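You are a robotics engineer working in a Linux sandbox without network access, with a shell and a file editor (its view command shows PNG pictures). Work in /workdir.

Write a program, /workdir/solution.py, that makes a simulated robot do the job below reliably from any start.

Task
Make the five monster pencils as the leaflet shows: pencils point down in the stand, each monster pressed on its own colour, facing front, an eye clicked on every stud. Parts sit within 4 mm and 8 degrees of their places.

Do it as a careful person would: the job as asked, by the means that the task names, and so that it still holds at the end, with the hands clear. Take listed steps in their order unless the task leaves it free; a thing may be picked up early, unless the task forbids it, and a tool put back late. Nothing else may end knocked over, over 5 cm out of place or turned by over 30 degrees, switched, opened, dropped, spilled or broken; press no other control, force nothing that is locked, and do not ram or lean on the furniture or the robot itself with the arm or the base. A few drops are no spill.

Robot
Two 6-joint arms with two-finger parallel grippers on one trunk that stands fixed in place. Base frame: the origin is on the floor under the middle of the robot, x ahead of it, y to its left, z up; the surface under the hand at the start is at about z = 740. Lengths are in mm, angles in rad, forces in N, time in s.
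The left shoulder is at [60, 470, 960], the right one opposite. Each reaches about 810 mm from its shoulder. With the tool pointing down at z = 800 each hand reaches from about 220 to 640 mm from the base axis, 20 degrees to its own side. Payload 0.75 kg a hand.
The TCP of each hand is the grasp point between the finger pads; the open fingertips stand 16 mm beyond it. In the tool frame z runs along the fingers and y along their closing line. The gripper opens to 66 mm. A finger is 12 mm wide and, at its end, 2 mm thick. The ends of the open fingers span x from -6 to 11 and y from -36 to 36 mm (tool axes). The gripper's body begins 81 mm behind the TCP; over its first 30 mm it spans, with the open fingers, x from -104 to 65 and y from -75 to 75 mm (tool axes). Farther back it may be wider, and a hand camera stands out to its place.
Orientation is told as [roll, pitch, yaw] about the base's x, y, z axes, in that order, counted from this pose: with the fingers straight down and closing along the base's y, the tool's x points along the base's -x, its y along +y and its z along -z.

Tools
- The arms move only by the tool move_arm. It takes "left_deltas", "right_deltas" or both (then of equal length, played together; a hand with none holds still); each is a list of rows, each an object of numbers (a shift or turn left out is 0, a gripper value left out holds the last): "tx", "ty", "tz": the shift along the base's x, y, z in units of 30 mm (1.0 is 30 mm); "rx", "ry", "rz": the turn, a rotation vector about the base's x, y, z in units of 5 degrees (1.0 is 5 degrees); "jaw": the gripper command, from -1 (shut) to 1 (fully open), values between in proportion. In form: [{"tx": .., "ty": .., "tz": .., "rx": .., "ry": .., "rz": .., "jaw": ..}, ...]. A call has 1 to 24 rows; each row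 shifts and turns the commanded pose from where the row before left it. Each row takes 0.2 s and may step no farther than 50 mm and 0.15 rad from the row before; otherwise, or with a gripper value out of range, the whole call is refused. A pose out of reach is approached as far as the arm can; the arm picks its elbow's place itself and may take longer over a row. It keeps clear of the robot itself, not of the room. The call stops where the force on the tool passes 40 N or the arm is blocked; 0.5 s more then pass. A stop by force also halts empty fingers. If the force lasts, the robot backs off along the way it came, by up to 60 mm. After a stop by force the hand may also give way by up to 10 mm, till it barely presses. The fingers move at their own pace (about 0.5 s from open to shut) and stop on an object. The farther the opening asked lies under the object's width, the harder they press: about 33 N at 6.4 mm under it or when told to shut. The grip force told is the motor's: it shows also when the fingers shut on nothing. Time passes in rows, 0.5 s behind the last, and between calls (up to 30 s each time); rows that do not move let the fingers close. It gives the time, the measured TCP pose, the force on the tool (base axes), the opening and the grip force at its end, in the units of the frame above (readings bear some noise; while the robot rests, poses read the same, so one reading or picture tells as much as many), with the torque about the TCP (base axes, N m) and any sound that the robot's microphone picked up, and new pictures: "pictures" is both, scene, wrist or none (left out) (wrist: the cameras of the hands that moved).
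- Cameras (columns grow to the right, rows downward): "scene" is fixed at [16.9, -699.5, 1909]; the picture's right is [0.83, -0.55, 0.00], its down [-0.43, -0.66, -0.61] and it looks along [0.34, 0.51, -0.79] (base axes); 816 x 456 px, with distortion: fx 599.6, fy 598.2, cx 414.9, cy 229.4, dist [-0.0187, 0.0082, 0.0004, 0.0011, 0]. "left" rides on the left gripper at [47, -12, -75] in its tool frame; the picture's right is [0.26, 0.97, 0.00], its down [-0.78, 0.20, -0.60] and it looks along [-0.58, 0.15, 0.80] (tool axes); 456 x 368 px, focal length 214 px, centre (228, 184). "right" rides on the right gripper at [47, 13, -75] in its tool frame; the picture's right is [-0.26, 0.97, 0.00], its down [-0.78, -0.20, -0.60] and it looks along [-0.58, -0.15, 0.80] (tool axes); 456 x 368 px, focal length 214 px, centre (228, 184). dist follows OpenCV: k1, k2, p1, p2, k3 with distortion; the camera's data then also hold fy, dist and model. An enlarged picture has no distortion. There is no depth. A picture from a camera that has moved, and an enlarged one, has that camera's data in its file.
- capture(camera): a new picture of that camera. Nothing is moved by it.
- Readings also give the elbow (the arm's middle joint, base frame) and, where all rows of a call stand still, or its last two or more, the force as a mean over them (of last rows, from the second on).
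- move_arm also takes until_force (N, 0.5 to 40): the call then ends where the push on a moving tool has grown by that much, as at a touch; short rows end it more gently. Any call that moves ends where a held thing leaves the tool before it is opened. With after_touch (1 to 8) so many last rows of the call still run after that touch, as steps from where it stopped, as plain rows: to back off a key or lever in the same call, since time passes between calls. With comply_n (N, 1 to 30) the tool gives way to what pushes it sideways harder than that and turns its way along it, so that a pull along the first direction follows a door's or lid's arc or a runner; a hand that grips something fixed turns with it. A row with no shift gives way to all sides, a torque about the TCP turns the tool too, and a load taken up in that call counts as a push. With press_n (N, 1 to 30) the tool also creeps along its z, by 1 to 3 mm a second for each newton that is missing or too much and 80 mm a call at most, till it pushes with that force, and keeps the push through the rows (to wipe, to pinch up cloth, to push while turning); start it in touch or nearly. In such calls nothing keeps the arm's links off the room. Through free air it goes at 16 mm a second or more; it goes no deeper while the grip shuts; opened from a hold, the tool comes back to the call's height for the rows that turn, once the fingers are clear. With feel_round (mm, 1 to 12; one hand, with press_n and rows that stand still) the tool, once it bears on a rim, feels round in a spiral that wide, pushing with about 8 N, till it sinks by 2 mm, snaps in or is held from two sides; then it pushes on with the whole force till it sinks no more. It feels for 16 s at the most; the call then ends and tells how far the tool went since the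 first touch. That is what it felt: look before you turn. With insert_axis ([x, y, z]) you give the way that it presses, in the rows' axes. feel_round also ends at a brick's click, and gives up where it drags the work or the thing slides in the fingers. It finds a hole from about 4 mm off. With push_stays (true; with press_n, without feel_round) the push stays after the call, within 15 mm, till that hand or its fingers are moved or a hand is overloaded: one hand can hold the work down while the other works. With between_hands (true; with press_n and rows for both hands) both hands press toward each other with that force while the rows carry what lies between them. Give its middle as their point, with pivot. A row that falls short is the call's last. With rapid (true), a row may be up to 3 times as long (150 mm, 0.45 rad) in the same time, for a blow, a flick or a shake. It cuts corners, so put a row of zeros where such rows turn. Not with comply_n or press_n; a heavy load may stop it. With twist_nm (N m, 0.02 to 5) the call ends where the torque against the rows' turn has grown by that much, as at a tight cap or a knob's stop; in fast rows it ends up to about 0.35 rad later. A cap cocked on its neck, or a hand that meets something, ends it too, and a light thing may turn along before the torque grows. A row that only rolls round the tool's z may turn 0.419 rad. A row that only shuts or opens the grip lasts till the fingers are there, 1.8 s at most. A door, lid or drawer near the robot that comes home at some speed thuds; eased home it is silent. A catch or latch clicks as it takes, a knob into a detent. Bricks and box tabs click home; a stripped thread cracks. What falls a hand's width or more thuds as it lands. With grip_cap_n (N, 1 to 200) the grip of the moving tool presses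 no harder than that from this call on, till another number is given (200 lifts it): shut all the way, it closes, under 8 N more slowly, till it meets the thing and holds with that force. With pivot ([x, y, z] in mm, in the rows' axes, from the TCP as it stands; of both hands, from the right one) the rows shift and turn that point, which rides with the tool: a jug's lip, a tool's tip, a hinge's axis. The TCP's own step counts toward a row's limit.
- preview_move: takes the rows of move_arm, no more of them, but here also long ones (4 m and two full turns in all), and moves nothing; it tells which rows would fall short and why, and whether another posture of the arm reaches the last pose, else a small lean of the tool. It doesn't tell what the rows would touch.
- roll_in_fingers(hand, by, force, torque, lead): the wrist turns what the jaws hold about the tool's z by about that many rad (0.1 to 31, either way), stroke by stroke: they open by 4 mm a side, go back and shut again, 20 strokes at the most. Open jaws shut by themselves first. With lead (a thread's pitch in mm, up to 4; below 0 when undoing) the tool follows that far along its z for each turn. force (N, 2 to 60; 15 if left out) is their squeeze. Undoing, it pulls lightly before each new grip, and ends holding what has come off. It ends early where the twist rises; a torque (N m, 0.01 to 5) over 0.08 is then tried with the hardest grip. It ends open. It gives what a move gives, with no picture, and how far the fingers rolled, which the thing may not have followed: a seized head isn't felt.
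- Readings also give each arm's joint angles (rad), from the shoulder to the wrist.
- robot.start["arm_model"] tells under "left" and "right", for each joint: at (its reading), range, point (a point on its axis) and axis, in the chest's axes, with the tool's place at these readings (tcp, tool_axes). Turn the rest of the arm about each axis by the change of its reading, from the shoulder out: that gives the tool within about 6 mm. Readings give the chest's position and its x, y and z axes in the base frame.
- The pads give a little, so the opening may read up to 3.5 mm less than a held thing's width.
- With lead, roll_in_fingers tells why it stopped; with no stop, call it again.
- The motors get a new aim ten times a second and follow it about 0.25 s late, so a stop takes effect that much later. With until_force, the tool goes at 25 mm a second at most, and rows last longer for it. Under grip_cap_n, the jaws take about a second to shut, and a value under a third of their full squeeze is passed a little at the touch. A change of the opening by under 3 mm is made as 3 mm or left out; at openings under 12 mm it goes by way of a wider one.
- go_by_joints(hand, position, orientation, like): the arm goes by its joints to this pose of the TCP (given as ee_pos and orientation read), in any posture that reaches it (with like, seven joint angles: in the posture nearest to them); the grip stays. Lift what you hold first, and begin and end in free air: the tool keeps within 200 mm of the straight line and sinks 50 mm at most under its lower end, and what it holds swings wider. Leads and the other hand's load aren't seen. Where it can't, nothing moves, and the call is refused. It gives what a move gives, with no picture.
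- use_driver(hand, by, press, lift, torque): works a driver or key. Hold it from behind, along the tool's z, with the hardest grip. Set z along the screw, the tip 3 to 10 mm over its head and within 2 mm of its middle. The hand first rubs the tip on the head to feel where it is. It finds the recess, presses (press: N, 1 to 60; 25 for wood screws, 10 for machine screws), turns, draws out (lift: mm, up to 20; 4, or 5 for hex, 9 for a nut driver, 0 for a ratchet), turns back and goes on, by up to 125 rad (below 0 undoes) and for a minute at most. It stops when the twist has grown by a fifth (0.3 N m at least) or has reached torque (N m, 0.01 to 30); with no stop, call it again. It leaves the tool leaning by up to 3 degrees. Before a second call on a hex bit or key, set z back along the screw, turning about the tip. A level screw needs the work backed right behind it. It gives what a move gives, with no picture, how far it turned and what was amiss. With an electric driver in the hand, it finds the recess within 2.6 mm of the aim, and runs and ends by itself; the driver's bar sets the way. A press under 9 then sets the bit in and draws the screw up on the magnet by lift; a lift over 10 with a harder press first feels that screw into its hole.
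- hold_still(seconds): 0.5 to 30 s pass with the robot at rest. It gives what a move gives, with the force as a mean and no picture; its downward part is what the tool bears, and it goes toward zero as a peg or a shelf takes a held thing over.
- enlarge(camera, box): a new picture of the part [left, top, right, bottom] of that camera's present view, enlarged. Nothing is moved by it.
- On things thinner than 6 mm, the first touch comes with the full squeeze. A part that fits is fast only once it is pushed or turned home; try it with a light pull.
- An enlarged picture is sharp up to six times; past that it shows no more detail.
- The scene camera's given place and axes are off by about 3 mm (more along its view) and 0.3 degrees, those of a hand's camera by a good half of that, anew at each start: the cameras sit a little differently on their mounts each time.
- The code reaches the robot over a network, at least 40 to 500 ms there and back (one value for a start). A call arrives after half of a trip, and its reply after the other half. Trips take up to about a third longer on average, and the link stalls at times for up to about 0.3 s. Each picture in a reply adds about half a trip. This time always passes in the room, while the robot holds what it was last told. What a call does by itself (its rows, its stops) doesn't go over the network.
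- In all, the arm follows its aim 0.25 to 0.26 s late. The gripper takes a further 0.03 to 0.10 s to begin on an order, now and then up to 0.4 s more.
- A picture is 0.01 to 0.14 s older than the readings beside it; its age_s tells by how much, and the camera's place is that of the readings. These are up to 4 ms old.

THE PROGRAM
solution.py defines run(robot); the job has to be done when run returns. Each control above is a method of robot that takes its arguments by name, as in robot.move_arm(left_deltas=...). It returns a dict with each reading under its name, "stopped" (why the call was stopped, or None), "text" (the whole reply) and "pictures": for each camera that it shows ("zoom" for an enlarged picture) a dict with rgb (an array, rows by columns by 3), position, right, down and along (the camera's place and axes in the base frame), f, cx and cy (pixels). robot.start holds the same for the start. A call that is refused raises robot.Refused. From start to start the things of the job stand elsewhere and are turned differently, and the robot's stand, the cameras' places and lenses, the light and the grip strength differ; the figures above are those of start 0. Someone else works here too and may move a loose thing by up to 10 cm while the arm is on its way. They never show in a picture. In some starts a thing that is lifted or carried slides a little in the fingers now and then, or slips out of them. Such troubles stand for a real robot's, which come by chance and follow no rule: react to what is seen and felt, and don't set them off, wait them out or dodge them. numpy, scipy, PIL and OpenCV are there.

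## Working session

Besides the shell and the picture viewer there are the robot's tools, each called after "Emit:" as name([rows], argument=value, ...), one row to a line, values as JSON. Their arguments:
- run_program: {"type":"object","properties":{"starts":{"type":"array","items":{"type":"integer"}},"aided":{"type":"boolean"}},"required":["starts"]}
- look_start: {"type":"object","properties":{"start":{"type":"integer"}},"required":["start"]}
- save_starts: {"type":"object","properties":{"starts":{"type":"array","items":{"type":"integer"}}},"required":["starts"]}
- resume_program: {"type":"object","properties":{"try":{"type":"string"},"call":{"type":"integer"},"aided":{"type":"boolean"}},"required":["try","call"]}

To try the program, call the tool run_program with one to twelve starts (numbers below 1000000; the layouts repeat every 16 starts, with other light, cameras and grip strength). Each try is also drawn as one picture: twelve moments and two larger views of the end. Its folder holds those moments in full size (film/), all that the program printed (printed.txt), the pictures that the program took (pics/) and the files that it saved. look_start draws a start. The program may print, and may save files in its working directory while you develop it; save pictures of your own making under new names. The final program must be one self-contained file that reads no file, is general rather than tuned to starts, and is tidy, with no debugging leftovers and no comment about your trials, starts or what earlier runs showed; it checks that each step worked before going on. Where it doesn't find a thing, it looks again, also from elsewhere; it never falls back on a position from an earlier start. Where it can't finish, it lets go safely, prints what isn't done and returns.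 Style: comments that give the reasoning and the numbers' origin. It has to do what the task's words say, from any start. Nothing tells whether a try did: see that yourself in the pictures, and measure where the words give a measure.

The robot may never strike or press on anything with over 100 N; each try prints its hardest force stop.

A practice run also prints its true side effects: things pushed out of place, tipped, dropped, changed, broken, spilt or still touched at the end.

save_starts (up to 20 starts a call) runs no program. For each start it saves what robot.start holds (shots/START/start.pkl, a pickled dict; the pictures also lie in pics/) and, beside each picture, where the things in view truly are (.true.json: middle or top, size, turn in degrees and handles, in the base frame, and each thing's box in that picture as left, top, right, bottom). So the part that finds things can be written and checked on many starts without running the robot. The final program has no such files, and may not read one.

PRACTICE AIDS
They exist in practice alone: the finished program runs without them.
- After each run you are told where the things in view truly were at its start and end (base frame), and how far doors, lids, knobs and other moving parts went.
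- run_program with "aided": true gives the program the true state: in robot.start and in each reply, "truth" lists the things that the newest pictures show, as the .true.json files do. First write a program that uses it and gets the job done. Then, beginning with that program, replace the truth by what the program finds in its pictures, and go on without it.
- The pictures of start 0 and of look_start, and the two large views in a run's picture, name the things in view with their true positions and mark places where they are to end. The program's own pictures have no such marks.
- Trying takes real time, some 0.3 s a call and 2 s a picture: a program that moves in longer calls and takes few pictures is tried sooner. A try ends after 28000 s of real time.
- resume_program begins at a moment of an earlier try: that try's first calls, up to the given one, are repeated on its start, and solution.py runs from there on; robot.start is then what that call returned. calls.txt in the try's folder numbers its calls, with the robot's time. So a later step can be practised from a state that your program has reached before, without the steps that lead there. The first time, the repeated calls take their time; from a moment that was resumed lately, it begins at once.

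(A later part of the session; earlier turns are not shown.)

```bash
cd /workdir; wc -l src/*.py; cat src/k_job.py
```

```text
   107 src/a_geo.py
   506 src/b_arm.py
   107 src/c_cal.py
   168 src/d_see.py
   105 src/e_find.py
   166 src/f_close.py
    80 src/g_world.py
   153 src/h_plan.py
   128 src/i_survey.py
   220 src/j_look.py
   394 src/k_job.py
    94 src/l_run.py
    33 src/s_dev.py
    10 src/t_1.py
    33 src/t_2.py
    17 src/t_3.py
     9 src/t_4.py
    46 src/t_5.py
    18 src/t_6.py
    24 src/t_7.py
    14 src/t_8.py
    17 src/t_cal.py
    13 src/t_close.py
  2462 total
# ---------------------------------------------------------------- taking and putting down

WIDTHS = {'pencil': (3, 10), 'monster': (24, 52), 'eye': (13, 23)}      # the opening on each, least and most


def check_hold(arm):
    least, most = WIDTHS[arm.held.kind]
    if not least < arm.gap < most:
        raise Missing('the %s is not in the %s hand' % (arm.lose(), arm.name))


def has_slid(arm):
    """Whether the held part sits otherwise than when it was gripped.

    Should this keep happening, the light is the likelier cause; then the touch has to tell.
    """
    check_hold(arm)
    _, alike, unmoved = Imprint(arm, arm.imprint.centre, arm.held.kind).since(arm.imprint)
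    return unmoved < max(0.8 * alike, 0.18) and arm.rig.failures < 4


def grasp(arm, part, grip):
    """Come at a part from above, measure it with this hand's camera and grip it."""
    p, R = grip.pose(part.place, part.axes)
    out, part.known = way_out(R), False
    arm.rig.other(arm).park()
    if arm.gap < OPEN - 4:
        arm.fingers(OPEN)
    if part.kind == 'pencil':
        arm.travel(arm.joints(p + LIFT * UP, R), hold=2)
        inspect_pencil(arm.rig.kept(arm.view(arm.picture())), part, part.axes[:, 1])  #dev
        #final inspect_pencil(arm.view(arm.picture()), part, part.axes[:, 1])
    elif part.kind == 'monster':
        top = sight_twice(arm, p + LIFT * out, R, part.place + FLANGE * UP,
                          lambda view, guess, reach: sight_crown(view, part, guess, reach)[0], 12)
        part.move(top - FLANGE * UP, part.axes)
    else:
        part.move(sight_twice(arm, p + 36 * out, R, part.place, sight_ball, 12), part.axes)
    p, R = grip.pose(part.place, part.axes)
    arm.slide(p + 28 * out, R, jaw=grips_for(part.kind)[2], hold=1)
    arm.settle(grip.at, part.place + 25 * out, R, (1.5, 1.5, 5, 0.04, 0.04, 0.04), 2)
    arm.slide(p + 6 * out, R, step=6, hold=1)
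    arm.settle(grip.at, part.place, R, (0.6, 0.6, 1, 0.025, 0.025, 0.025), 6)
    before = part.kind != 'pencil' and Imprint(arm, arm.local(part.place), part.kind)
    was = arm.local(part.place)  #dev
    arm.fingers(0)
    shift, alike = np.zeros(3), 1.
    if before:      # the pads push it a little, or the hand
        arm.imprint = Imprint(arm, before.centre, part.kind)
        shift, alike, _ = arm.imprint.since(before)
        log('   readings say', arm.local(part.place) - was, 'picture', shift)  #dev
        if part.kind == 'eye':
            part.move(arm.where(before.centre + shift), part.axes)
    log('   gripped', part, arm.gap, was - grip.at, arm.local(part.place) - grip.at, gap_to_truth(arm.rig, part))  #dev
    arm.hold(part)
    arm.origin, arm.rig.heard = (part.place, part.axes), ''
    if part.kind != 'eye':
        arm.grip.at[1] = 0      # the pads have centred it
    check_hold(arm)
    if part.kind == 'eye' and (norm(shift) > 3.5 or alike < 0.2):
        let_go(arm)
        raise Trouble('the eye turned as the fingers closed')


def take(arm, part, grip):
    grasp(arm, part, grip)
    start, R = part.place, arm.pose()[1]
    if part.kind == 'monster':      # it jams on its peg unless it is drawn off upright
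        arm.draw(arm.grip.at, UP, 26)
    arm.slide(start + LIFT * UP - R @ arm.grip.at, R, step=8, hold=1)
    check_hold(arm)
    log('   lifted', part.place - start, gap_to_truth(arm.rig, part))  #dev


def let_go(arm, friction=None):
    """Ease off, open, and draw the hand up; by the readings while the fingers are beside the part."""
    at, part = arm.grip.at, arm.held
    if friction is not None:
        arm.relax(at, friction)
    log('   relaxed', part.place, np.degrees(heading(part.axes[:, 0])), arm.force, arm.gap, gap_to_truth(arm.rig, part))  #dev
    arm.lose()
    arm.fingers(min(arm.gap + (6 if part.kind == 'eye' else 18), OPEN))
    log('   opened', arm.where(at) - part.place, arm.gap, gap_to_truth(arm.rig, part))  #dev
    if part.kind == 'pencil' and part.placed:
        arm.retreat(-45 * arm.pose()[1][:, 2])
        return
    out = way_out(arm.pose()[1])
    arm.draw(at, out, 12)
    arm.retreat((28 if part.kind == 'eye' else 55) * out)


def hover(arm, point, target, R, height):
    """Bring a point of the tool over a target, leaning so that the wrist can rest on the way down."""
    start = rotation(-arm.drift(point) * height) @ R
    arm.slide(target + height * UP - start @ point, start, step=8, hold=1)
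    return start


def touch_down(arm, point, target, R, free, depth, most, aside):
    """Lower a point of the tool through a target, to `depth` under it or till it bears with `most` N.

    Down to `free` over the target nothing can touch, so the lag there is friction alone; it goes
    lower only once it is within `aside` of the line, and slowly. Gives that friction.
    """
    drift = arm.drift(point)
    if norm(arm.where(point) - target) > free + 18:
        hover(arm, point, target, R, free + 22)
    lags, waited = [], 0
    for _ in range(40):
        off, before = arm.where(point) - target, arm.lag(point)
        wait = free < off[2] < free + 3 and norm(off[:2]) > aside and waited < 4
        waited += wait
        sink = 0.1 if wait else 2.5 if -10 < off[2] < free + 9 else 5
        arm.nudge(point, target, rotation(-drift * max(off[2] - sink, 0)) @ R, (aside, aside, 1, 0.025, 0.025, 0.03), sink)
        height, lag = arm.where(point)[2] - target[2], arm.lag(point)
        if free < height < off[2] - 1 or not lags and height < off[2] - 1:
            lags += [before, lag]
        log('    down', arm.where(point) - target, np.degrees(turn_between(R, arm.pose()[1])), 'lag', arm.lag(point), arm.force)  #dev
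        usual = max(lags if lags and height < free + 6 else lags + [17])    # 17 is the most of any posture
        if arm.rig.clicked() or height < -depth or lag > usual + most:
            break
    return max(lags, default=0.)


def press(arm, point, target, R, friction, aside, depth):
    """Press on through a target till a snap is heard: with 26 N at most, and no deeper than `depth`."""
    for _ in range(24):
        if (arm.rig.clicked() or arm.lag(point) > friction + 26 or arm.force[2] > 32
                or arm.where(point)[2] < target[2] - depth):
            break
        if arm.held.kind == 'eye' and arm.lag(point) > friction + 12 and has_slid(arm):     # it would roll over
            break
        arm.nudge(point, target, R, (aside, aside, 1, 0.015, 0.015, 0.015), 4)
        log('    press', arm.where(point) - target, np.degrees(turn_between(R, arm.pose()[1])), 'lag', arm.lag(point), arm.force)  #dev
    log('   CLICK' if arm.rig.clicked() else '   NO CLICK', arm.where(point) - target)  #dev


def round_about(R, far):
    """Where to aim, one try after the other: twice at the measured spot, then `far` to four sides of it."""
    closing = far * unit(R[:, 1] * [1, 1, 0])
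    return 0 * closing, 0 * closing, np.cross(UP, closing), -np.cross(UP, closing), closing, -closing


def withdraw(arm, point, friction, target, over):
    """Take a part that has not gone in back to `over` the target. It may yet click as the push eases."""
    log('   BLOCKED')  #dev
    arm.relax(point, friction)
    arm.draw(point, UP, target[2] + over - arm.where(point)[2])
    check_hold(arm)


def brings_along(arm, point, friction, monster):
    """A snap may go unheard, so try a pressed eye with a light pull: if it is fast, the monster rises too."""
    observer = face(arm.rig, monster.place, (-20, -10, 0), anyhow, [monster])
    arm.relax(point, friction)
    before = Imprint(observer, observer.local(monster.place), 'monster')
    arm.draw(point, UP, 5)
    shift, alike, _ = Imprint(observer, before.centre, 'monster').since(before)
    risen = observer.pose()[1][2] @ shift
    log('   pull', risen, alike)  #dev
    observer.park()
    return alike > 0.25 and risen > 3


def put_down(arm, place, axes):
    """Set the held part down on the mat and let go of it."""
    part, (p, R) = arm.held, arm.grip.pose(place, axes)
    arm.rig.other(arm).park()
    arm.travel(arm.joints(p + LIFT * UP, R), hold=1)
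    check_hold(arm)
    let_go(arm, touch_down(arm, arm.grip.at, place, R, 6, 8, 3, 1.5))
    part.move(place, axes)


def fetch(rig, part, placing):
    """Get a part into a hand that can place it, by way of the mat if need be. Gives the arm."""
    for _ in range(3):
        if part.kind != 'pencil' and not part.known:
            (inspect_eye if part.kind == 'eye' else inspect_monster)(rig, part)
        arm, grip, stop = choose(rig, part, placing)
        take(arm, part, grip)
        if stop is None:
            return arm
        put_down(arm, *stop)
    raise Trouble('no hand can bring the %s to its place' % part)


def fetch_turned(rig, part, place, turned, extra, solids, rise):
    """Fetch a part that may go to its place with any of the `turned` axes, each at an extra cost.

    Gives the arm, and the axes that suit the grip it got.
    """
    placing = np.min([efforts(rig, part.kind, place, axes, solids, rise) + e for axes, e in zip(turned, extra)], 0)
    arm = fetch(rig, part, placing)
    costs = [effort(arm, arm.grip.only(None), place, axes, solids, grips_for(part.kind)[2], rise)[0] for axes in turned]
    return arm, turned[np.argmin(costs + extra)]


# ---------------------------------------------------------------- the leaflet's steps

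def stand_pencil(rig, pencil):
    """Stand a pencil in its hole, turned by a multiple of 30 degrees.

    Only so does a flat side of it lie against a flat of the hole. From any other turn it would
    slowly roll there under its monster's weight, and take the monster's face along.
    """
    world, turns = rig.world, np.radians([-60, -30, 0, 30])
    rise = PENCIL_LENGTH / 2 - HOLE_DEPTH       # of a standing pencil's middle over its hole
    home = world.hole(pencil.colour) + rise * UP
    arm, axes = fetch_turned(rig, pencil, home, turn(2, turns), np.abs(turns), world.solids([pencil]), 78)
    arm.travel(arm.joints(*arm.grip.pose(home + 78 * UP, axes)), hold=1)
    for _ in range(2):
        check_hold(arm)
        hole = sight_hole(arm, pencil)
        rig.other(arm).park()
        point, R = arm.grip.at - PENCIL_LENGTH / 2 * arm.grip.axes[:, 2], axes @ arm.grip.axes.T
        friction = touch_down(arm, point, hole, R, 3, HOLE_DEPTH - 9, 7, 1)
        log('   depth', arm.where(point) - hole)  #dev
        if arm.where(point)[2] < hole[2] - 25:      # from there it slides home by itself
            break
        withdraw(arm, point, friction, hole, 24)
    else:
        raise Trouble('the %s does not go into its hole' % pencil)
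    check_hold(arm)
    pencil.placed = True
    let_go(arm, friction)
    pencil.move(home, np.eye(3))


def leaning(hole, point):
    """The lean of a pencil whose line passes a point. It rocks about a spot 25 down its hole, by up to 5 degrees."""
    swing = np.cross(UP, unit(point - hole + 25 * UP))
    return rotation(swing * 0.087 / max(norm(swing), 0.087))


def note_top(world, pencil, top):
    axes = leaning(world.hole(pencil.colour), top)
    pencil.move(top - PENCIL_LENGTH / 2 * axes[:, 2], axes)


def check_pencil(rig, pencil):
    """Its end has to show over its hole."""
    top = rig.world.pencil_top(pencil.colour)
    seen = sight_top(face(rig, top, (-60, -50, -40), from_above, [pencil]).zoom(top, 36), pencil.colour, top, 20)
    log('   top', seen.point - top, seen.score, true(rig, 'pencil', pencil.place))  #dev
    if seen.score < 0.22:
        raise Missing('the %s is not seen in its hole' % pencil)
    note_top(rig.world, pencil, seen.at_height(top[2]))
    pencil.checked = True


def press_monster(rig, monster):
    """Press a monster on. Where no arm reaches so, it goes on turned by one flat and is set right afterward."""
    world, pencil, turns = rig.world, rig.world.pencils[monster.colour], np.radians([-30, 0, 30])
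    upright, top = world.pencil_top(pencil.colour), pencil.place + PENCIL_LENGTH / 2 * pencil.axes[:, 2]
    arm, axes = fetch_turned(rig, monster, upright, world.front() @ turn(2, turns), 3 * (turns != 0),
                             world.solids([monster, pencil]), 66)
    p, R = arm.grip.pose(top + (34 - SOCKET) * UP, axes)
    log('   yaw', np.degrees(heading(axes[:, 0])))  #dev
    try:
        for aside in round_about(R, 1.2):
            top = sight_twice(arm, p, R, top, lambda view, guess, reach: sight_top(view, pencil.colour, guess, reach), 18)
            note_top(world, pencil, top)
            log('   hover', top - upright, aside, gap_to_truth(rig, monster), true(rig, 'pencil', pencil.place))  #dev
            if has_slid(arm):
                raise Trouble('the %s has slid in the fingers' % monster)
            socket = arm.grip.at + SOCKET * arm.grip.axes[:, 2]
            arm.settle(socket, top + 17 * UP, hover(arm, socket, top, R, 21), (1.5, 1.5, 2.5, 0.025, 0.025, 0.03), 3)
            sight_socket(arm, pencil)
            socket = arm.grip.at + SOCKET * arm.grip.axes[:, 2]
            friction = touch_down(arm, socket, top + aside, R, 3, 9, 5, 0.5)
            if arm.where(socket)[2] < top[2] - 5:
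                # A leaning pencil would be wedged in its hole, so the push brings it half way upright.
                press(arm, socket, np.r_[(top + upright)[:2] / 2, top[2]] + aside, R, friction, 1.2, 38)
            if not rig.clicked() and arm.where(socket)[2] < top[2] + SOCKET + 1 and not has_slid(arm):    # home, even if the snap went unheard
                rig.heard += 'snap'
            if not rig.clicked():
                withdraw(arm, socket, friction, top, 12)
            if rig.clicked():
                break
        else:
            raise Trouble('the %s does not click onto its pencil' % monster)
    finally:
        monster.placed = pencil.checked = rig.clicked()
    let_go(arm, friction)


def turn_front(rig, monster):
    """See that a monster sits on its pencil with all its eyes so far, and turn it till it faces front."""
    world, (grips, liking, _) = rig.world, grips_for('monster')
    for attempt in range(4):
        above = inspect_monster(rig, monster)
        for stud, eye in list(monster.eyes.items()):
            ball = sight_seated(above, monster, stud, 7)
            pupil = sight_pupil(above, ball.point + monster.axes @ PUPIL, 6); b = ball.at_height(eye.place[2]) - pupil.at_height(eye.place[2] + PUPIL[2]); log('   has eye', ball.score, pupil.score, np.degrees(heading(b)), norm(b[:2]), true(rig, 'eye', eye.place))  #dev
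            if ball.score < 0.18 and sight_stud(above, monster.colour, monster.stud(stud), 5).score > 0.35:
                world.eyes.remove(monster.eyes.pop(stud))
                raise Trouble('the %s has lost an eye' % monster)
        solids = world.solids([monster, world.pencils[monster.colour]])
        # the shut fingers, too, have to pass the eyes
        shut = [effort(arm, grips, monster.place, monster.axes, solids, 34, 0) for arm in rig.arms]
        costs = 2 * liking + shut + sum(efforts(rig, 'monster', monster.place, a, solids) for a in (monster.axes, world.front()))
        askew = np.degrees(abs(wrap(heading(monster.axes[:, 0]) - heading(world.front()[:, 0]))))
        if askew < (4.2 + 0.8 * attempt if costs.min() < 8 else 6.5):       # the task allows 8, and the look is good to 1.5
            monster.checked = True
            return
        arm, grip = cheapest(rig, monster, costs)
        grasp(arm, monster, grip)
        place, R = monster.place, world.front() @ arm.grip.axes.T
        arm.slide(place - R @ arm.grip.at, R, step=6, hold=1)
        log('    turn', monster.place - place, np.degrees(turn_between(world.front(), monster.axes)), arm.force)  #dev
        arm.settle(arm.grip.at, place, R, (1.5, 1.5, 2, 0.03, 0.03, 0.012), 4)
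        let_go(arm)
    raise Trouble('the %s does not stay facing front' % monster)


def seating(rig, monster, stud, beside):
    """The cost of each arm and grip for an eye on a stud, with eyes on the studs `beside` it.

    There the fingers open by 6 only, not by the 9 to spare that they are reckoned with.
    """
    solids = rig.world.solids([monster, *monster.eyes.values()])
    solids += [solid(monster.stud(k) + EYE_HEIGHT * UP, radius=EYE_RADIUS - 3) for k in beside]
    return efforts(rig, 'eye', monster.stud(stud) + EYE_HEIGHT * UP, monster.axes, solids, 32)


def press_eye(rig, monster):
    """Click an eye on a bare stud, with its pupil to the front.

    Two eyes are only 4 apart, too little for a finger: the stud that is easier to get at beside
    an eye is left for last. The eye that suits it best is taken.
    """
    world, bare = rig.world, monster.bare_studs()
    loose = {eye: taking(rig, eye) for eye in world.eyes if not eye.placed}
    if not loose:
        raise Missing('no loose eye is to be seen')
    if len(bare) == 2:
        fetching = np.minimum(np.min(list(loose.values()), 0), 4 + grips_for('eye')[1])
        bare.sort(key=lambda first: np.min(fetching + seating(rig, monster, 1 - first, [first])))
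    stud, placing = bare[0], seating(rig, monster, bare[0], list(monster.eyes))
    while True:
        eye = min(loose, key=lambda eye: min(np.min(loose[eye] + placing), 4 + loose[eye].min()) + 8 * eye.doubt)
        if eye.known:
            break
        inspect_eye(rig, eye)
        loose[eye] = taking(rig, eye)
    arm = fetch(rig, eye, placing)

    def sight(view, guess, reach):
        from_crown = monster.stud(stud) - monster.place - FLANGE * UP
        crown, angle = sight_crown(view, monster, guess - from_crown, reach)
        return sight_stud(view, monster.colour, crown.point + turn(2, angle) @ from_crown, 4)

    foot = arm.grip.at - EYE_HEIGHT * arm.grip.axes[:, 2]
    try:
        for aside in round_about(monster.axes @ arm.grip.axes.T, 1.8):
            p, R = arm.grip.pose(monster.stud(stud) + (EYE_HEIGHT + 32) * UP, monster.axes)
            flange = sight_twice(arm, p, R, monster.stud(stud), sight, 16)
            monster.move(monster.place + flange - monster.stud(stud), monster.axes)
            log('   hover', stud, aside, gap_to_truth(rig, eye), gap_to_truth(rig, monster))  #dev
            if has_slid(arm):
                raise Trouble('the eye has slid in the fingers')
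            R = leaning(world.hole(monster.colour), monster.place) @ R      # it clicks only if square to its stud
            friction = touch_down(arm, foot, flange + aside, R, 7, 0, 4, 0.4)
            if arm.where(foot)[2] < flange[2] + 3:      # an eye that bears higher stands on the pin, which is 5 high
                log('   at', gap_to_truth(rig, eye), gap_to_truth(rig, monster))  #dev
                press(arm, foot, flange + aside, R, friction, 0.7, 5)
                if not rig.clicked() and brings_along(arm, foot, friction, monster):
                    press(arm, foot, flange + aside, R, friction, 0.7, 5)
                    rig.heard += 'snap'
            if not rig.clicked():
                withdraw(arm, foot, friction, flange, 14)
            if rig.clicked():
                break
        else:
            raise Trouble('the eye does not click onto the %s' % monster)
    finally:
        eye.placed = monster.checked = rig.clicked()
        if eye.placed:
            monster.eyes[stud], monster.finished = eye, False
    let_go(arm, friction)
    ball = sight_seated(arm.zoom(eye.place, 44), monster, stud, 14)
    log('   left', ball.point - eye.place, ball.score, gap_to_truth(rig, eye), true(rig, 'monster', monster.place), true(rig, 'eye', eye.place))  #dev
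    monster.checked = ball.score > 0.2 and 'pop' not in rig.heard
    if monster.checked:
        monster.move(monster.place + (ball.point - monster.stud(stud)) * [1, 1, 0], monster.axes)


def check_finished(rig, monster):
    """Pressing the eyes on may have turned it."""
    turn_front(rig, monster)
    monster.finished = True
```

```bash
cd /workdir; cat src/j_look.py src/l_run.py src/s_dev.py
```

```text
# ---------------------------------------------------------------- looking closely

def toward(azimuth, weight=1.):
    """A wish that the line of sight heads this way; 40 degrees off costs `weight`."""
    return lambda sight: weight * (wrap(heading(sight) - azimuth) / 0.7) ** 2


def athwart(line):
    """A wish that it heads across this line: 50 degrees or more from it, and 32 at least."""
    def wish(sight):
        apart = np.abs(np.sin(heading(sight) - heading(line)))
        return np.where(apart > 0.53, 2 * ramp(apart, 0.77, 0.53) ** 2, np.inf)
    return wish


def anyhow(sight):
    return 0.


def face(rig, target, rises, wish, parts, heights=()):
    """Bring a free hand's camera to face the target, which lies in these parts. Gives the arm.

    The picture also shows the points at `heights` over the target. The hand stays higher than a
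    monster on the mat, in case someone has moved one.
    """
    choices, low = [], solid([600, 0, rig.world.level], (600, 1500, 40))
    for arm in rig.arms:
        other = rig.other(arm)
        if not arm.held:
            busy = other.solids(None if other.held else PARKED)
            hidden_by, keep_off = rig.world.solids(parts) + busy, rig.world.solids() + busy + [low]
            choices.append((arm, *vantage(arm, target + np.outer((0, *heights), UP), rises, wish, hidden_by, keep_off)))
    arm, q, cost = min(choices, key=lambda choice: choice[2])
    log('  face', arm.name, target, cost)  #dev
    if q is None:
        raise Unseen('no hand can get a look at %s' % target.round())
    other = rig.other(arm)
    if not other.held:
        other.park()
    arm.travel(q, hold=2, jaw=OPEN)
    return arm


def inspect_pencil(view, pencil, across):
    """Bring a pencil's line up to date, in the plane that it spans with `across`."""
    across = unit(across - pencil.axes[:, 2] * (across @ pencil.axes[:, 2]))
    sheet = Mosaic([view], pencil.place, (115, 45), 1, (pencil.axes[:, 2], across))
    middle, way, score = find_line(sheet, pencil.colour, np.arange(-24, 25, 2.))
    along = (middle - pencil.place) @ way
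    log('   pencil line', pencil.axes.T @ (middle - pencil.place), np.degrees(way @ across), score)  #dev
    if score < 0.12:
        raise Missing('the %s is not where it was' % pencil)
    pencil.move(middle - along * way, rotation(np.cross(pencil.axes[:, 2], way)) @ pencil.axes)


def from_above(sight):
    return 3 + 3 * sight[:, 2]


def inspect_monster(rig, monster):
    """Find a standing monster's pose from two sides: its place by its studs, its turn by its mouth.

    On its pencil it leans by some degrees, which the shaft shows; the mouth would seem turned by that.
    """
    colour, own = monster.colour, [monster, *monster.eyes.values(), rig.world.pencils[monster.colour]]
    upright = rig.world.pencil_top(colour) if monster.placed else monster.place     # it may have swung over
    monster.move(np.r_[(monster.place + upright)[:2] / 2, upright[2]], turn(2, heading(monster.axes[:, 0])))
    top = monster.place + FLANGE * UP
    above = face(rig, top, (-70, -62, -54), from_above, own).zoom(top, 54)
    first, angle = sight_crown(above, monster, top, 22, np.radians(np.arange(-90, 90, 4)))
    if first.score < 0.22:
        log('   above', first.score)  #dev
        raise (Trouble if monster.placed else Missing)('the %s is not where it was' % monster)
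    top = first.at_height(top[2])
    monster.move(top - FLANGE * UP, turn(2, angle * (not monster.placed or abs(angle) < 0.6)) @ monster.axes)
    observer = face(rig, monster.place, (-36, -28, -20), toward(heading(monster.axes[:, 0])), own, (26, -38))
    front = observer.zoom(monster.place - 5 * UP + 8 * bool(monster.eyes) * UP, 62)
    second, _ = sight_crown(front, monster, top, 9)
    top, miss = meeting([first, second])
    top, axes = second.nearest(top), np.eye(3)      # the two hands may disagree by some mm
    higher = EYE_HEIGHT * len(monster.eyes) / len(studs_of(colour))     # where eyes were seen instead of studs
    if monster.placed:
        shaft = sight_shaft(front, colour, top - 68 * UP, 10)
        if shaft.score < 0.2:
            log('   shaft', shaft.score)  #dev
            raise Trouble('the %s is not on its pencil' % monster)
        axes = rotation(np.cross(UP, unit(top + higher * UP - shaft.point)))
    place = top + higher * UP - (FLANGE + higher) * axes[:, 2]
    angle, plain = face_turn(front, colour, place, axes, np.radians(np.arange(-180, 180, 2)))
    log('   monster', place, np.degrees(angle), 'pair', np.degrees(heading(monster.axes[:, 0])), 'scores', first.score, second.score, plain, 'miss', miss, 'lean', np.degrees(axes[:2, 2]), true(rig, 'monster', place))  #dev
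    if second.score < 0.18 or miss > 4 or plain < 0.12 or abs(place[2] - monster.place[2]) > 9:
        raise Trouble('the %s is not as it should be' % monster)
    monster.move(place, turn(2, angle))
    monster.known = True
    return above


def inspect_eye(rig, eye):
    """Find an upright eye's pose by its ball and its pupil, from above."""
    above = face(rig, eye.place, (-75, -67, -59), from_above, [eye]).zoom(eye.place, 36)
    pupil = sight_pupil(above, eye.place + eye.axes @ PUPIL, 12)
    ball = sight_ball(above, pupil.at_height(eye.place[2] + PUPIL[2]) - PUPIL[2] * UP, 13)
    place = ball.at_height(eye.place[2])
    back = place - pupil.at_height(eye.place[2] + PUPIL[2])
    log('   eye', place, np.degrees(heading(back)), 'scores', ball.score, pupil.score, norm(back[:2]), true(rig, 'eye', place))  #dev
    if ball.score < 0.18 or pupil.score < 0.25:
        rig.world.blanks.append(eye.place)
        raise Missing('the eye is not where it was')
    eye.move(place, turn(2, heading(back)))
    eye.known, eye.doubt = True, 0.


def sight_twice(arm, p, R, guess, sight, reach):
    """Find a point with an arm's own camera: from beside a pose, then from about there, where it stays.

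    The arms' errors, up to 7 mm between them, hardly change over so short a way. So what is
    measured like this at taking and again at placing fits together within a millimetre.
    """
    def look(sideways, expected):
        shifts = np.transpose(combinations(np.arange(-54, 37, 6), sideways, (0, -8, -16, -28, -44, -62)))
        q, seen = arm.joints(p + shifts @ R.T, R), (expected - p) @ R - shifts
        steep = -unit(seen - arm.mount[0]) @ R[2]
        cost = (arm.strain(q) + np.abs(shifts) @ [1 / 40, -1 / 30, 1 / 25] + 3 * ramp(steep, 0.5, 0.2) ** 2
                + 24 * ramp(arm.outlook(seen), 24, -16) ** 2 + 9 * ramp(arm.clearance(q, arm.obstacles()), 14, 2) ** 2)
        best = np.argmin(cost + arm.rig.whim(len(q)))
        log('   look', shifts[best], arm.outlook(seen)[best], steep[best], arm.clearance(q[best], arm.obstacles()), cost[best])  #dev
        arm.travel(q[best], hold=2)
        return sight(arm.zoom(expected, reach + 24), expected, reach), shifts[best, 1]

    first, side = look((60, -60, 50, -50, 40, -40), guess)
    if first.score < 0.3:
        first = max(first, look(np.copysign([60, 50, 40], -side), guess)[0], key=lambda sighting: sighting.score)
    second, _ = look((0,), first.point if first.score > 0.22 else guess)
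    point, miss = meeting([first, second])
    log('   twice', point, 'd', point - guess, 'miss', miss, 'scores', first.score, second.score)  #dev
    if miss > 1 or abs(point[2] - guess[2]) > 8 or min(first.score, second.score) < 0.22:
        raise Trouble('the thing at %s is not as expected' % guess.round())
    return point


def sight_hole(arm, pencil):
    """Measure a held pencil and its hole with the other hand's camera. Gives the hole.

    A picture tells exactly how far left or right of the hole the pencil is, wherever its camera
    truly stands. So a second one, from another side if that can be had, settles the rest.
    """
    rig, hole = arm.rig, arm.rig.world.hole(pencil.colour)
    across, sight = pencil.axes[:, 0], None     # the pads keep the pencil in the plane between them
    for _ in range(2):
        try:
            observer = face(rig, hole + 55 * UP, (-35, -25), athwart(across), [pencil], (-55, 40, 80))
        except Unseen:
            if sight is None:
                raise
            break
        view = rig.kept(observer.view(observer.picture()))  #dev
        #final view = observer.view(observer.picture())
        inspect_pencil(view, pencil, across)
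        arm.hold(pencil)
        top = Mosaic([view], hole, 22, 0.5)
        seen, score = top.best(top.blur(1 - top.ring(top.grey, 0, 5.4) / (top.ring(top.grey, 7.2, 10) + 1), 0.7) * (norm(top.at, axis=2) < 12))
        log('   hole', seen - hole, score)  #dev
        if score < 0.2:
            raise Missing('the hole for the %s is not where it was' % pencil)
        normal = np.cross(UP, seen - view.place)
        hole = seen if sight is None else hole + across * ((seen - hole) @ normal) / (across @ normal)
        across = sight = unit(np.cross(normal, UP))
        if arm.clearance(arm.q, observer.solids())[0] < 0: log('   OVERLAP')  #dev
    log('   pencil in grip', arm.grip.at, np.degrees(arm.grip.axes[1, 2]), hole - rig.world.hole(pencil.colour))  #dev
    return hole


def sight_socket(arm, pencil):
    """Measure a held monster against the pencil just under it, with the other hand's camera.

    The soft body may sit 3 off between the pads, and the socket forgives 1. Each level view
    tells how far left or right of the pencil it is; the grip is corrected by that.
    """
    rig, monster, wish = arm.rig, arm.held, anyhow
    lines, misses = [[0.25, 0, 0], [0, 0.25, 0], UP], [0., 0., 0.]      # what no view tells stays as it was
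    neck = pencil.place + (PENCIL_LENGTH / 2 - 7) * pencil.axes[:, 2]
    for _ in range(2):
        try:
            view = face(rig, neck + 17 * UP, (-4, 4, 12), wish, [monster, pencil], (22, -22)).zoom(neck + 24 * UP, 38)
        except Unseen:
            break
        socket, foot = monster.place + SOCKET * monster.axes[:, 2], sight_foot(view, monster)
        shaft = sight_shaft(view, pencil.colour, neck + foot.point - socket, 5)
        across, wish = unit(np.cross(socket - view.place, UP)), athwart(socket - view.place)
        log('   socket', across * 10, (foot.point - socket - shaft.point + neck) @ across, 'frames', shaft.point - neck, 'gap', socket[2] - neck[2] - 7, 'scores', foot.score, shaft.score)  #dev
        pickle.dump((monster.colour, socket, monster.place, monster.axes, neck, tuple(foot), tuple(shaft), view.__dict__), open('peeks.pkl', 'ab'))  #dev
        if foot.score > 0.8 and shaft.score > 0.3:
            lines.append(across)
            misses.append((foot.point - socket - shaft.point + neck) @ across)
    miss = np.linalg.lstsq(lines, misses, rcond=None)[0]
    log('   socket is off by', miss, 'tool', arm.pose()[1].T @ miss)  #dev
    monster.move(monster.place + miss, monster.axes)
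    arm.hold(monster)
    rig.other(arm).park()


class Imprint(Patch):
    """The fine grain of a part between the fingers, in the tool's axes: it shows whether the part slides."""

    def __init__(self, arm, at, kind):
        half = 14 if kind == 'eye' else 24
        super().__init__(View(arm.enlarged(at, half + 6), *arm.mount, arm.balance), at, half, half / 80)
        shade = np.log(self.grey + 20)
        grain = self.blur(shade, 0.8 * self.step) - self.blur(shade, 2.5 * self.step)
        self.grain = grain / (np.sqrt(self.blur(grain ** 2, 6 * self.step)) + 0.005)       # alike in sun and shade
        with open('imprints.pkl', 'ab') as f: pickle.dump((arm.rig.calls, kind, self.rgb.astype(np.uint8)), f)  #dev

    def since(self, earlier):
        """How far the part has moved across the line of sight; how alike it looks there, and where it was."""
        match = cv2.matchTemplate(self.grain, earlier.grain[40:-40, 40:-40], cv2.TM_CCOEFF_NORMED)
        _, alike, _, corner = cv2.minMaxLoc(match)
        log('   imprint', (np.array(corner) - 40) * self.step, alike, match[36:45, 36:45].max())  #dev
        return (np.array(corner) - 40) * self.step @ self.directions, alike, match[36:45, 36:45].max()


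# ---------------------------------------------------------------- the whole job

def undone(world):
    """What is left to do, in the leaflet's order: the step, its part and words for it."""
    pencils, monsters = world.pencils.values(), world.monsters.values()
    return ([(check_pencil, p, 'may not stand in its hole') if p.placed else (stand_pencil, p, 'is not in the stand')
             for p in pencils if not p.checked]
            + [(turn_front, m, 'may not face front') if m.placed else (press_monster, m, 'is not on its pencil')
               for m in monsters if not m.checked]
            + [(press_eye, m, 'lacks an eye') for m in monsters for _ in m.bare_studs()]
            + [(check_finished, m, 'may not face front') for m in monsters if not m.finished])


def back_off(arm):
    """From wherever a step ended, get the hand up into free air, leaving what is already placed."""
    if arm.held and arm.held.placed:
        let_go(arm)
    elif arm.clearance(arm.q, arm.obstacles())[0] < 12:
        if not arm.held:
            arm.fingers(min(arm.gap + 6, OPEN))
        arm.draw(np.zeros(3), UP if arm.held else way_out(arm.pose()[1]), 45)


def empty(arm):
    """Put a pencil back where it lay, and anything else on the mat, well away from the stand."""
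    world, part = arm.rig.world, arm.held
    if part:
        def cost(stop):
            place, axes = stop
            return (effort(arm, arm.grip.only(None), place + 3 * UP, axes, world.solids([part]), arm.gap + 12)[0]
                    + (place - world.holes[2]) @ world.front()[:, 0] / 50)

        put_down(arm, *(arm.origin if part.kind == 'pencil' else min(stops(world, part), key=cost)))


def recover(rig, missing, part):
    """After trouble: get clear and empty the hands. If a thing is missing or the trouble recurs, look all over."""
    for action, arm in itertools.product((back_off, empty), rig.arms):
        action(arm)
    if rig.world.surveyed and (missing or rig.failures % (3 if part.placed else 2) == 0):
        survey_again(rig)


def finish(rig):
    """Leave the hands empty and drawn back, as far as that can be done."""
    for arm in rig.arms:
        for action in back_off, empty, Arm.park:
            try:
                action(arm)
            except Trouble as trouble:
                print('While finishing:', trouble)


def work(rig):
    """Take step after step, trying again after trouble.

    A part that was felt or heard to go home holds up the rest for four failed looks at the most.
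    """
    troubles, unproven = [], []
    while rig.failures < 9 and len(troubles) < 40 and undone(rig.world):
        step, part, _ = task = undone(rig.world)[0]
        try:
            if rig.failures:
                recover(rig, isinstance(troubles[-1], Missing), part)
            if not rig.world.surveyed:
                first_survey(rig)
            step, part, _ = task = undone(rig.world)[0]
            rig.tag = '%s %s' % (step.__name__[6:], part.colour); checkpoint(rig, '%d' % rig.calls); log('==', step.__name__, part, 'time', rig.time)  #dev
            if rig.failures < 4 or step not in (check_pencil, turn_front, check_finished):
                step(rig, part)
            else:
                part.checked, part.finished = True, step is check_finished
                unproven += [task] * part.finished
                log('WAIVED')  #dev
            rig.failures = 0
        except Trouble as trouble:
            print('Trouble:', trouble)
            log('TROUBLE', trouble, rig.calls)  #dev
            rig.failures += 1
            troubles.append(trouble)
            if rig.failures > 5 or len(troubles) > 12 or rig.time > 5400: break  #dev
        except Exception:  #dev
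            import traceback; log(traceback.format_exc()); print('CRASH'); return  #dev
    finish(rig)
    for _, part, words in unproven + undone(rig.world):
        log('Not done: the %s %s.' % (part, words))  #dev
        #final print('Not done: the %s %s.' % (part, words))


def run(robot):
    work(restore(robot, BLOB) if robot.start['time'] > 1 else Rig(robot, World()))  #dev
    #final work(Rig(robot, World()))


def checkpoint(rig, name):  #dev
    robot, rig.robot = rig.robot, None  #dev
    import io  #dev
    class P(pickle.Pickler):  #dev
        def persistent_id(s, o): return o.__name__ if isinstance(o, type) and o in (Rig, Arm, World, Part, Grip) else None  #dev
    def flat(o):  #dev
        return dict(o.__dict__)  #dev
    parts = rig.world.parts(); W = flat(rig.world)  #dev
    for k in ('pencils', 'monsters', 'eyes'): W.pop(k)  #dev
    A = [{**flat(a), 'rig': None, 'held': parts.index(a.held) if a.held else None, 'grip': a.grip and tuple(a.grip), 'imprint': None} for a in rig.arms]  #dev
    pickle.dump((rig.calls, W, [{**flat(p), 'eyes': {k: parts.index(e) for k, e in p.eyes.items()}} for p in parts], A, getattr(rig, 'memo', {})), open('ck_%s.pkl' % name, 'wb')); rig.robot = robot  #dev
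    log('CHECKPOINT', name, rig.calls)  #dev
def restore(robot, blob):  #dev
    import base64  #dev
    calls, W, P, A, memo = pickle.loads(base64.b64decode(blob)); w = World(); w.__dict__.update(W); parts = []  #dev
    for d in P:  #dev
        p = Part.__new__(Part); p.__dict__.update(d); parts.append(p)  #dev
        if p.kind == 'eye': w.eyes.append(p)  #dev
        else: getattr(w, p.kind + 's')[p.colour] = p  #dev
    for p in parts: p.eyes = {k: parts[i] for k, i in getattr(p, 'eyes', {}).items()}; p.doubt = getattr(p, 'doubt', 0.); p.known = getattr(p, 'known', False); p.finished = getattr(p, 'finished', False); p.checked = getattr(p, 'checked', p.placed)  #dev
    w.surveyed = True  #dev
    rig = Rig.__new__(Rig); rig.robot, rig.world, rig.calls, rig.truth, rig.nviews, rig.tag, rig.memo, rig.heard = robot, w, calls, robot.start.get('truth'), 0, '', memo, ''  #dev
    rig.time = rig.failures = 0  #dev
    rig.arms = tuple(Arm.__new__(Arm) for a in A)  #dev
    for a, d in zip(rig.arms, A): a.__dict__.update(d); a.rig = rig; a.held = None if d['held'] is None else parts[d['held']]; a.grip = d['grip'] and Grip(*d['grip'])  #dev
    return rig  #dev
def true(rig, kind, p):  #dev
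    T = [t for t in rig.truth or [] if t['name'].endswith(kind)]  #dev
    if not T: return None  #dev
    t = min(T, key=lambda t: norm(np.array(t['centre']) - p)); return t['centre'], t['yaw'] + 90, t['tilt']  #dev
def gap_to_truth(rig, part):  #dev
    t = true(rig, part.kind, part.place)  #dev
    return t and norm(part.place - t[0]) < 30 and ('T', part.place - t[0], round(np.degrees(heading(part.axes[:, 0])) - t[1]), t[2])  #dev
```

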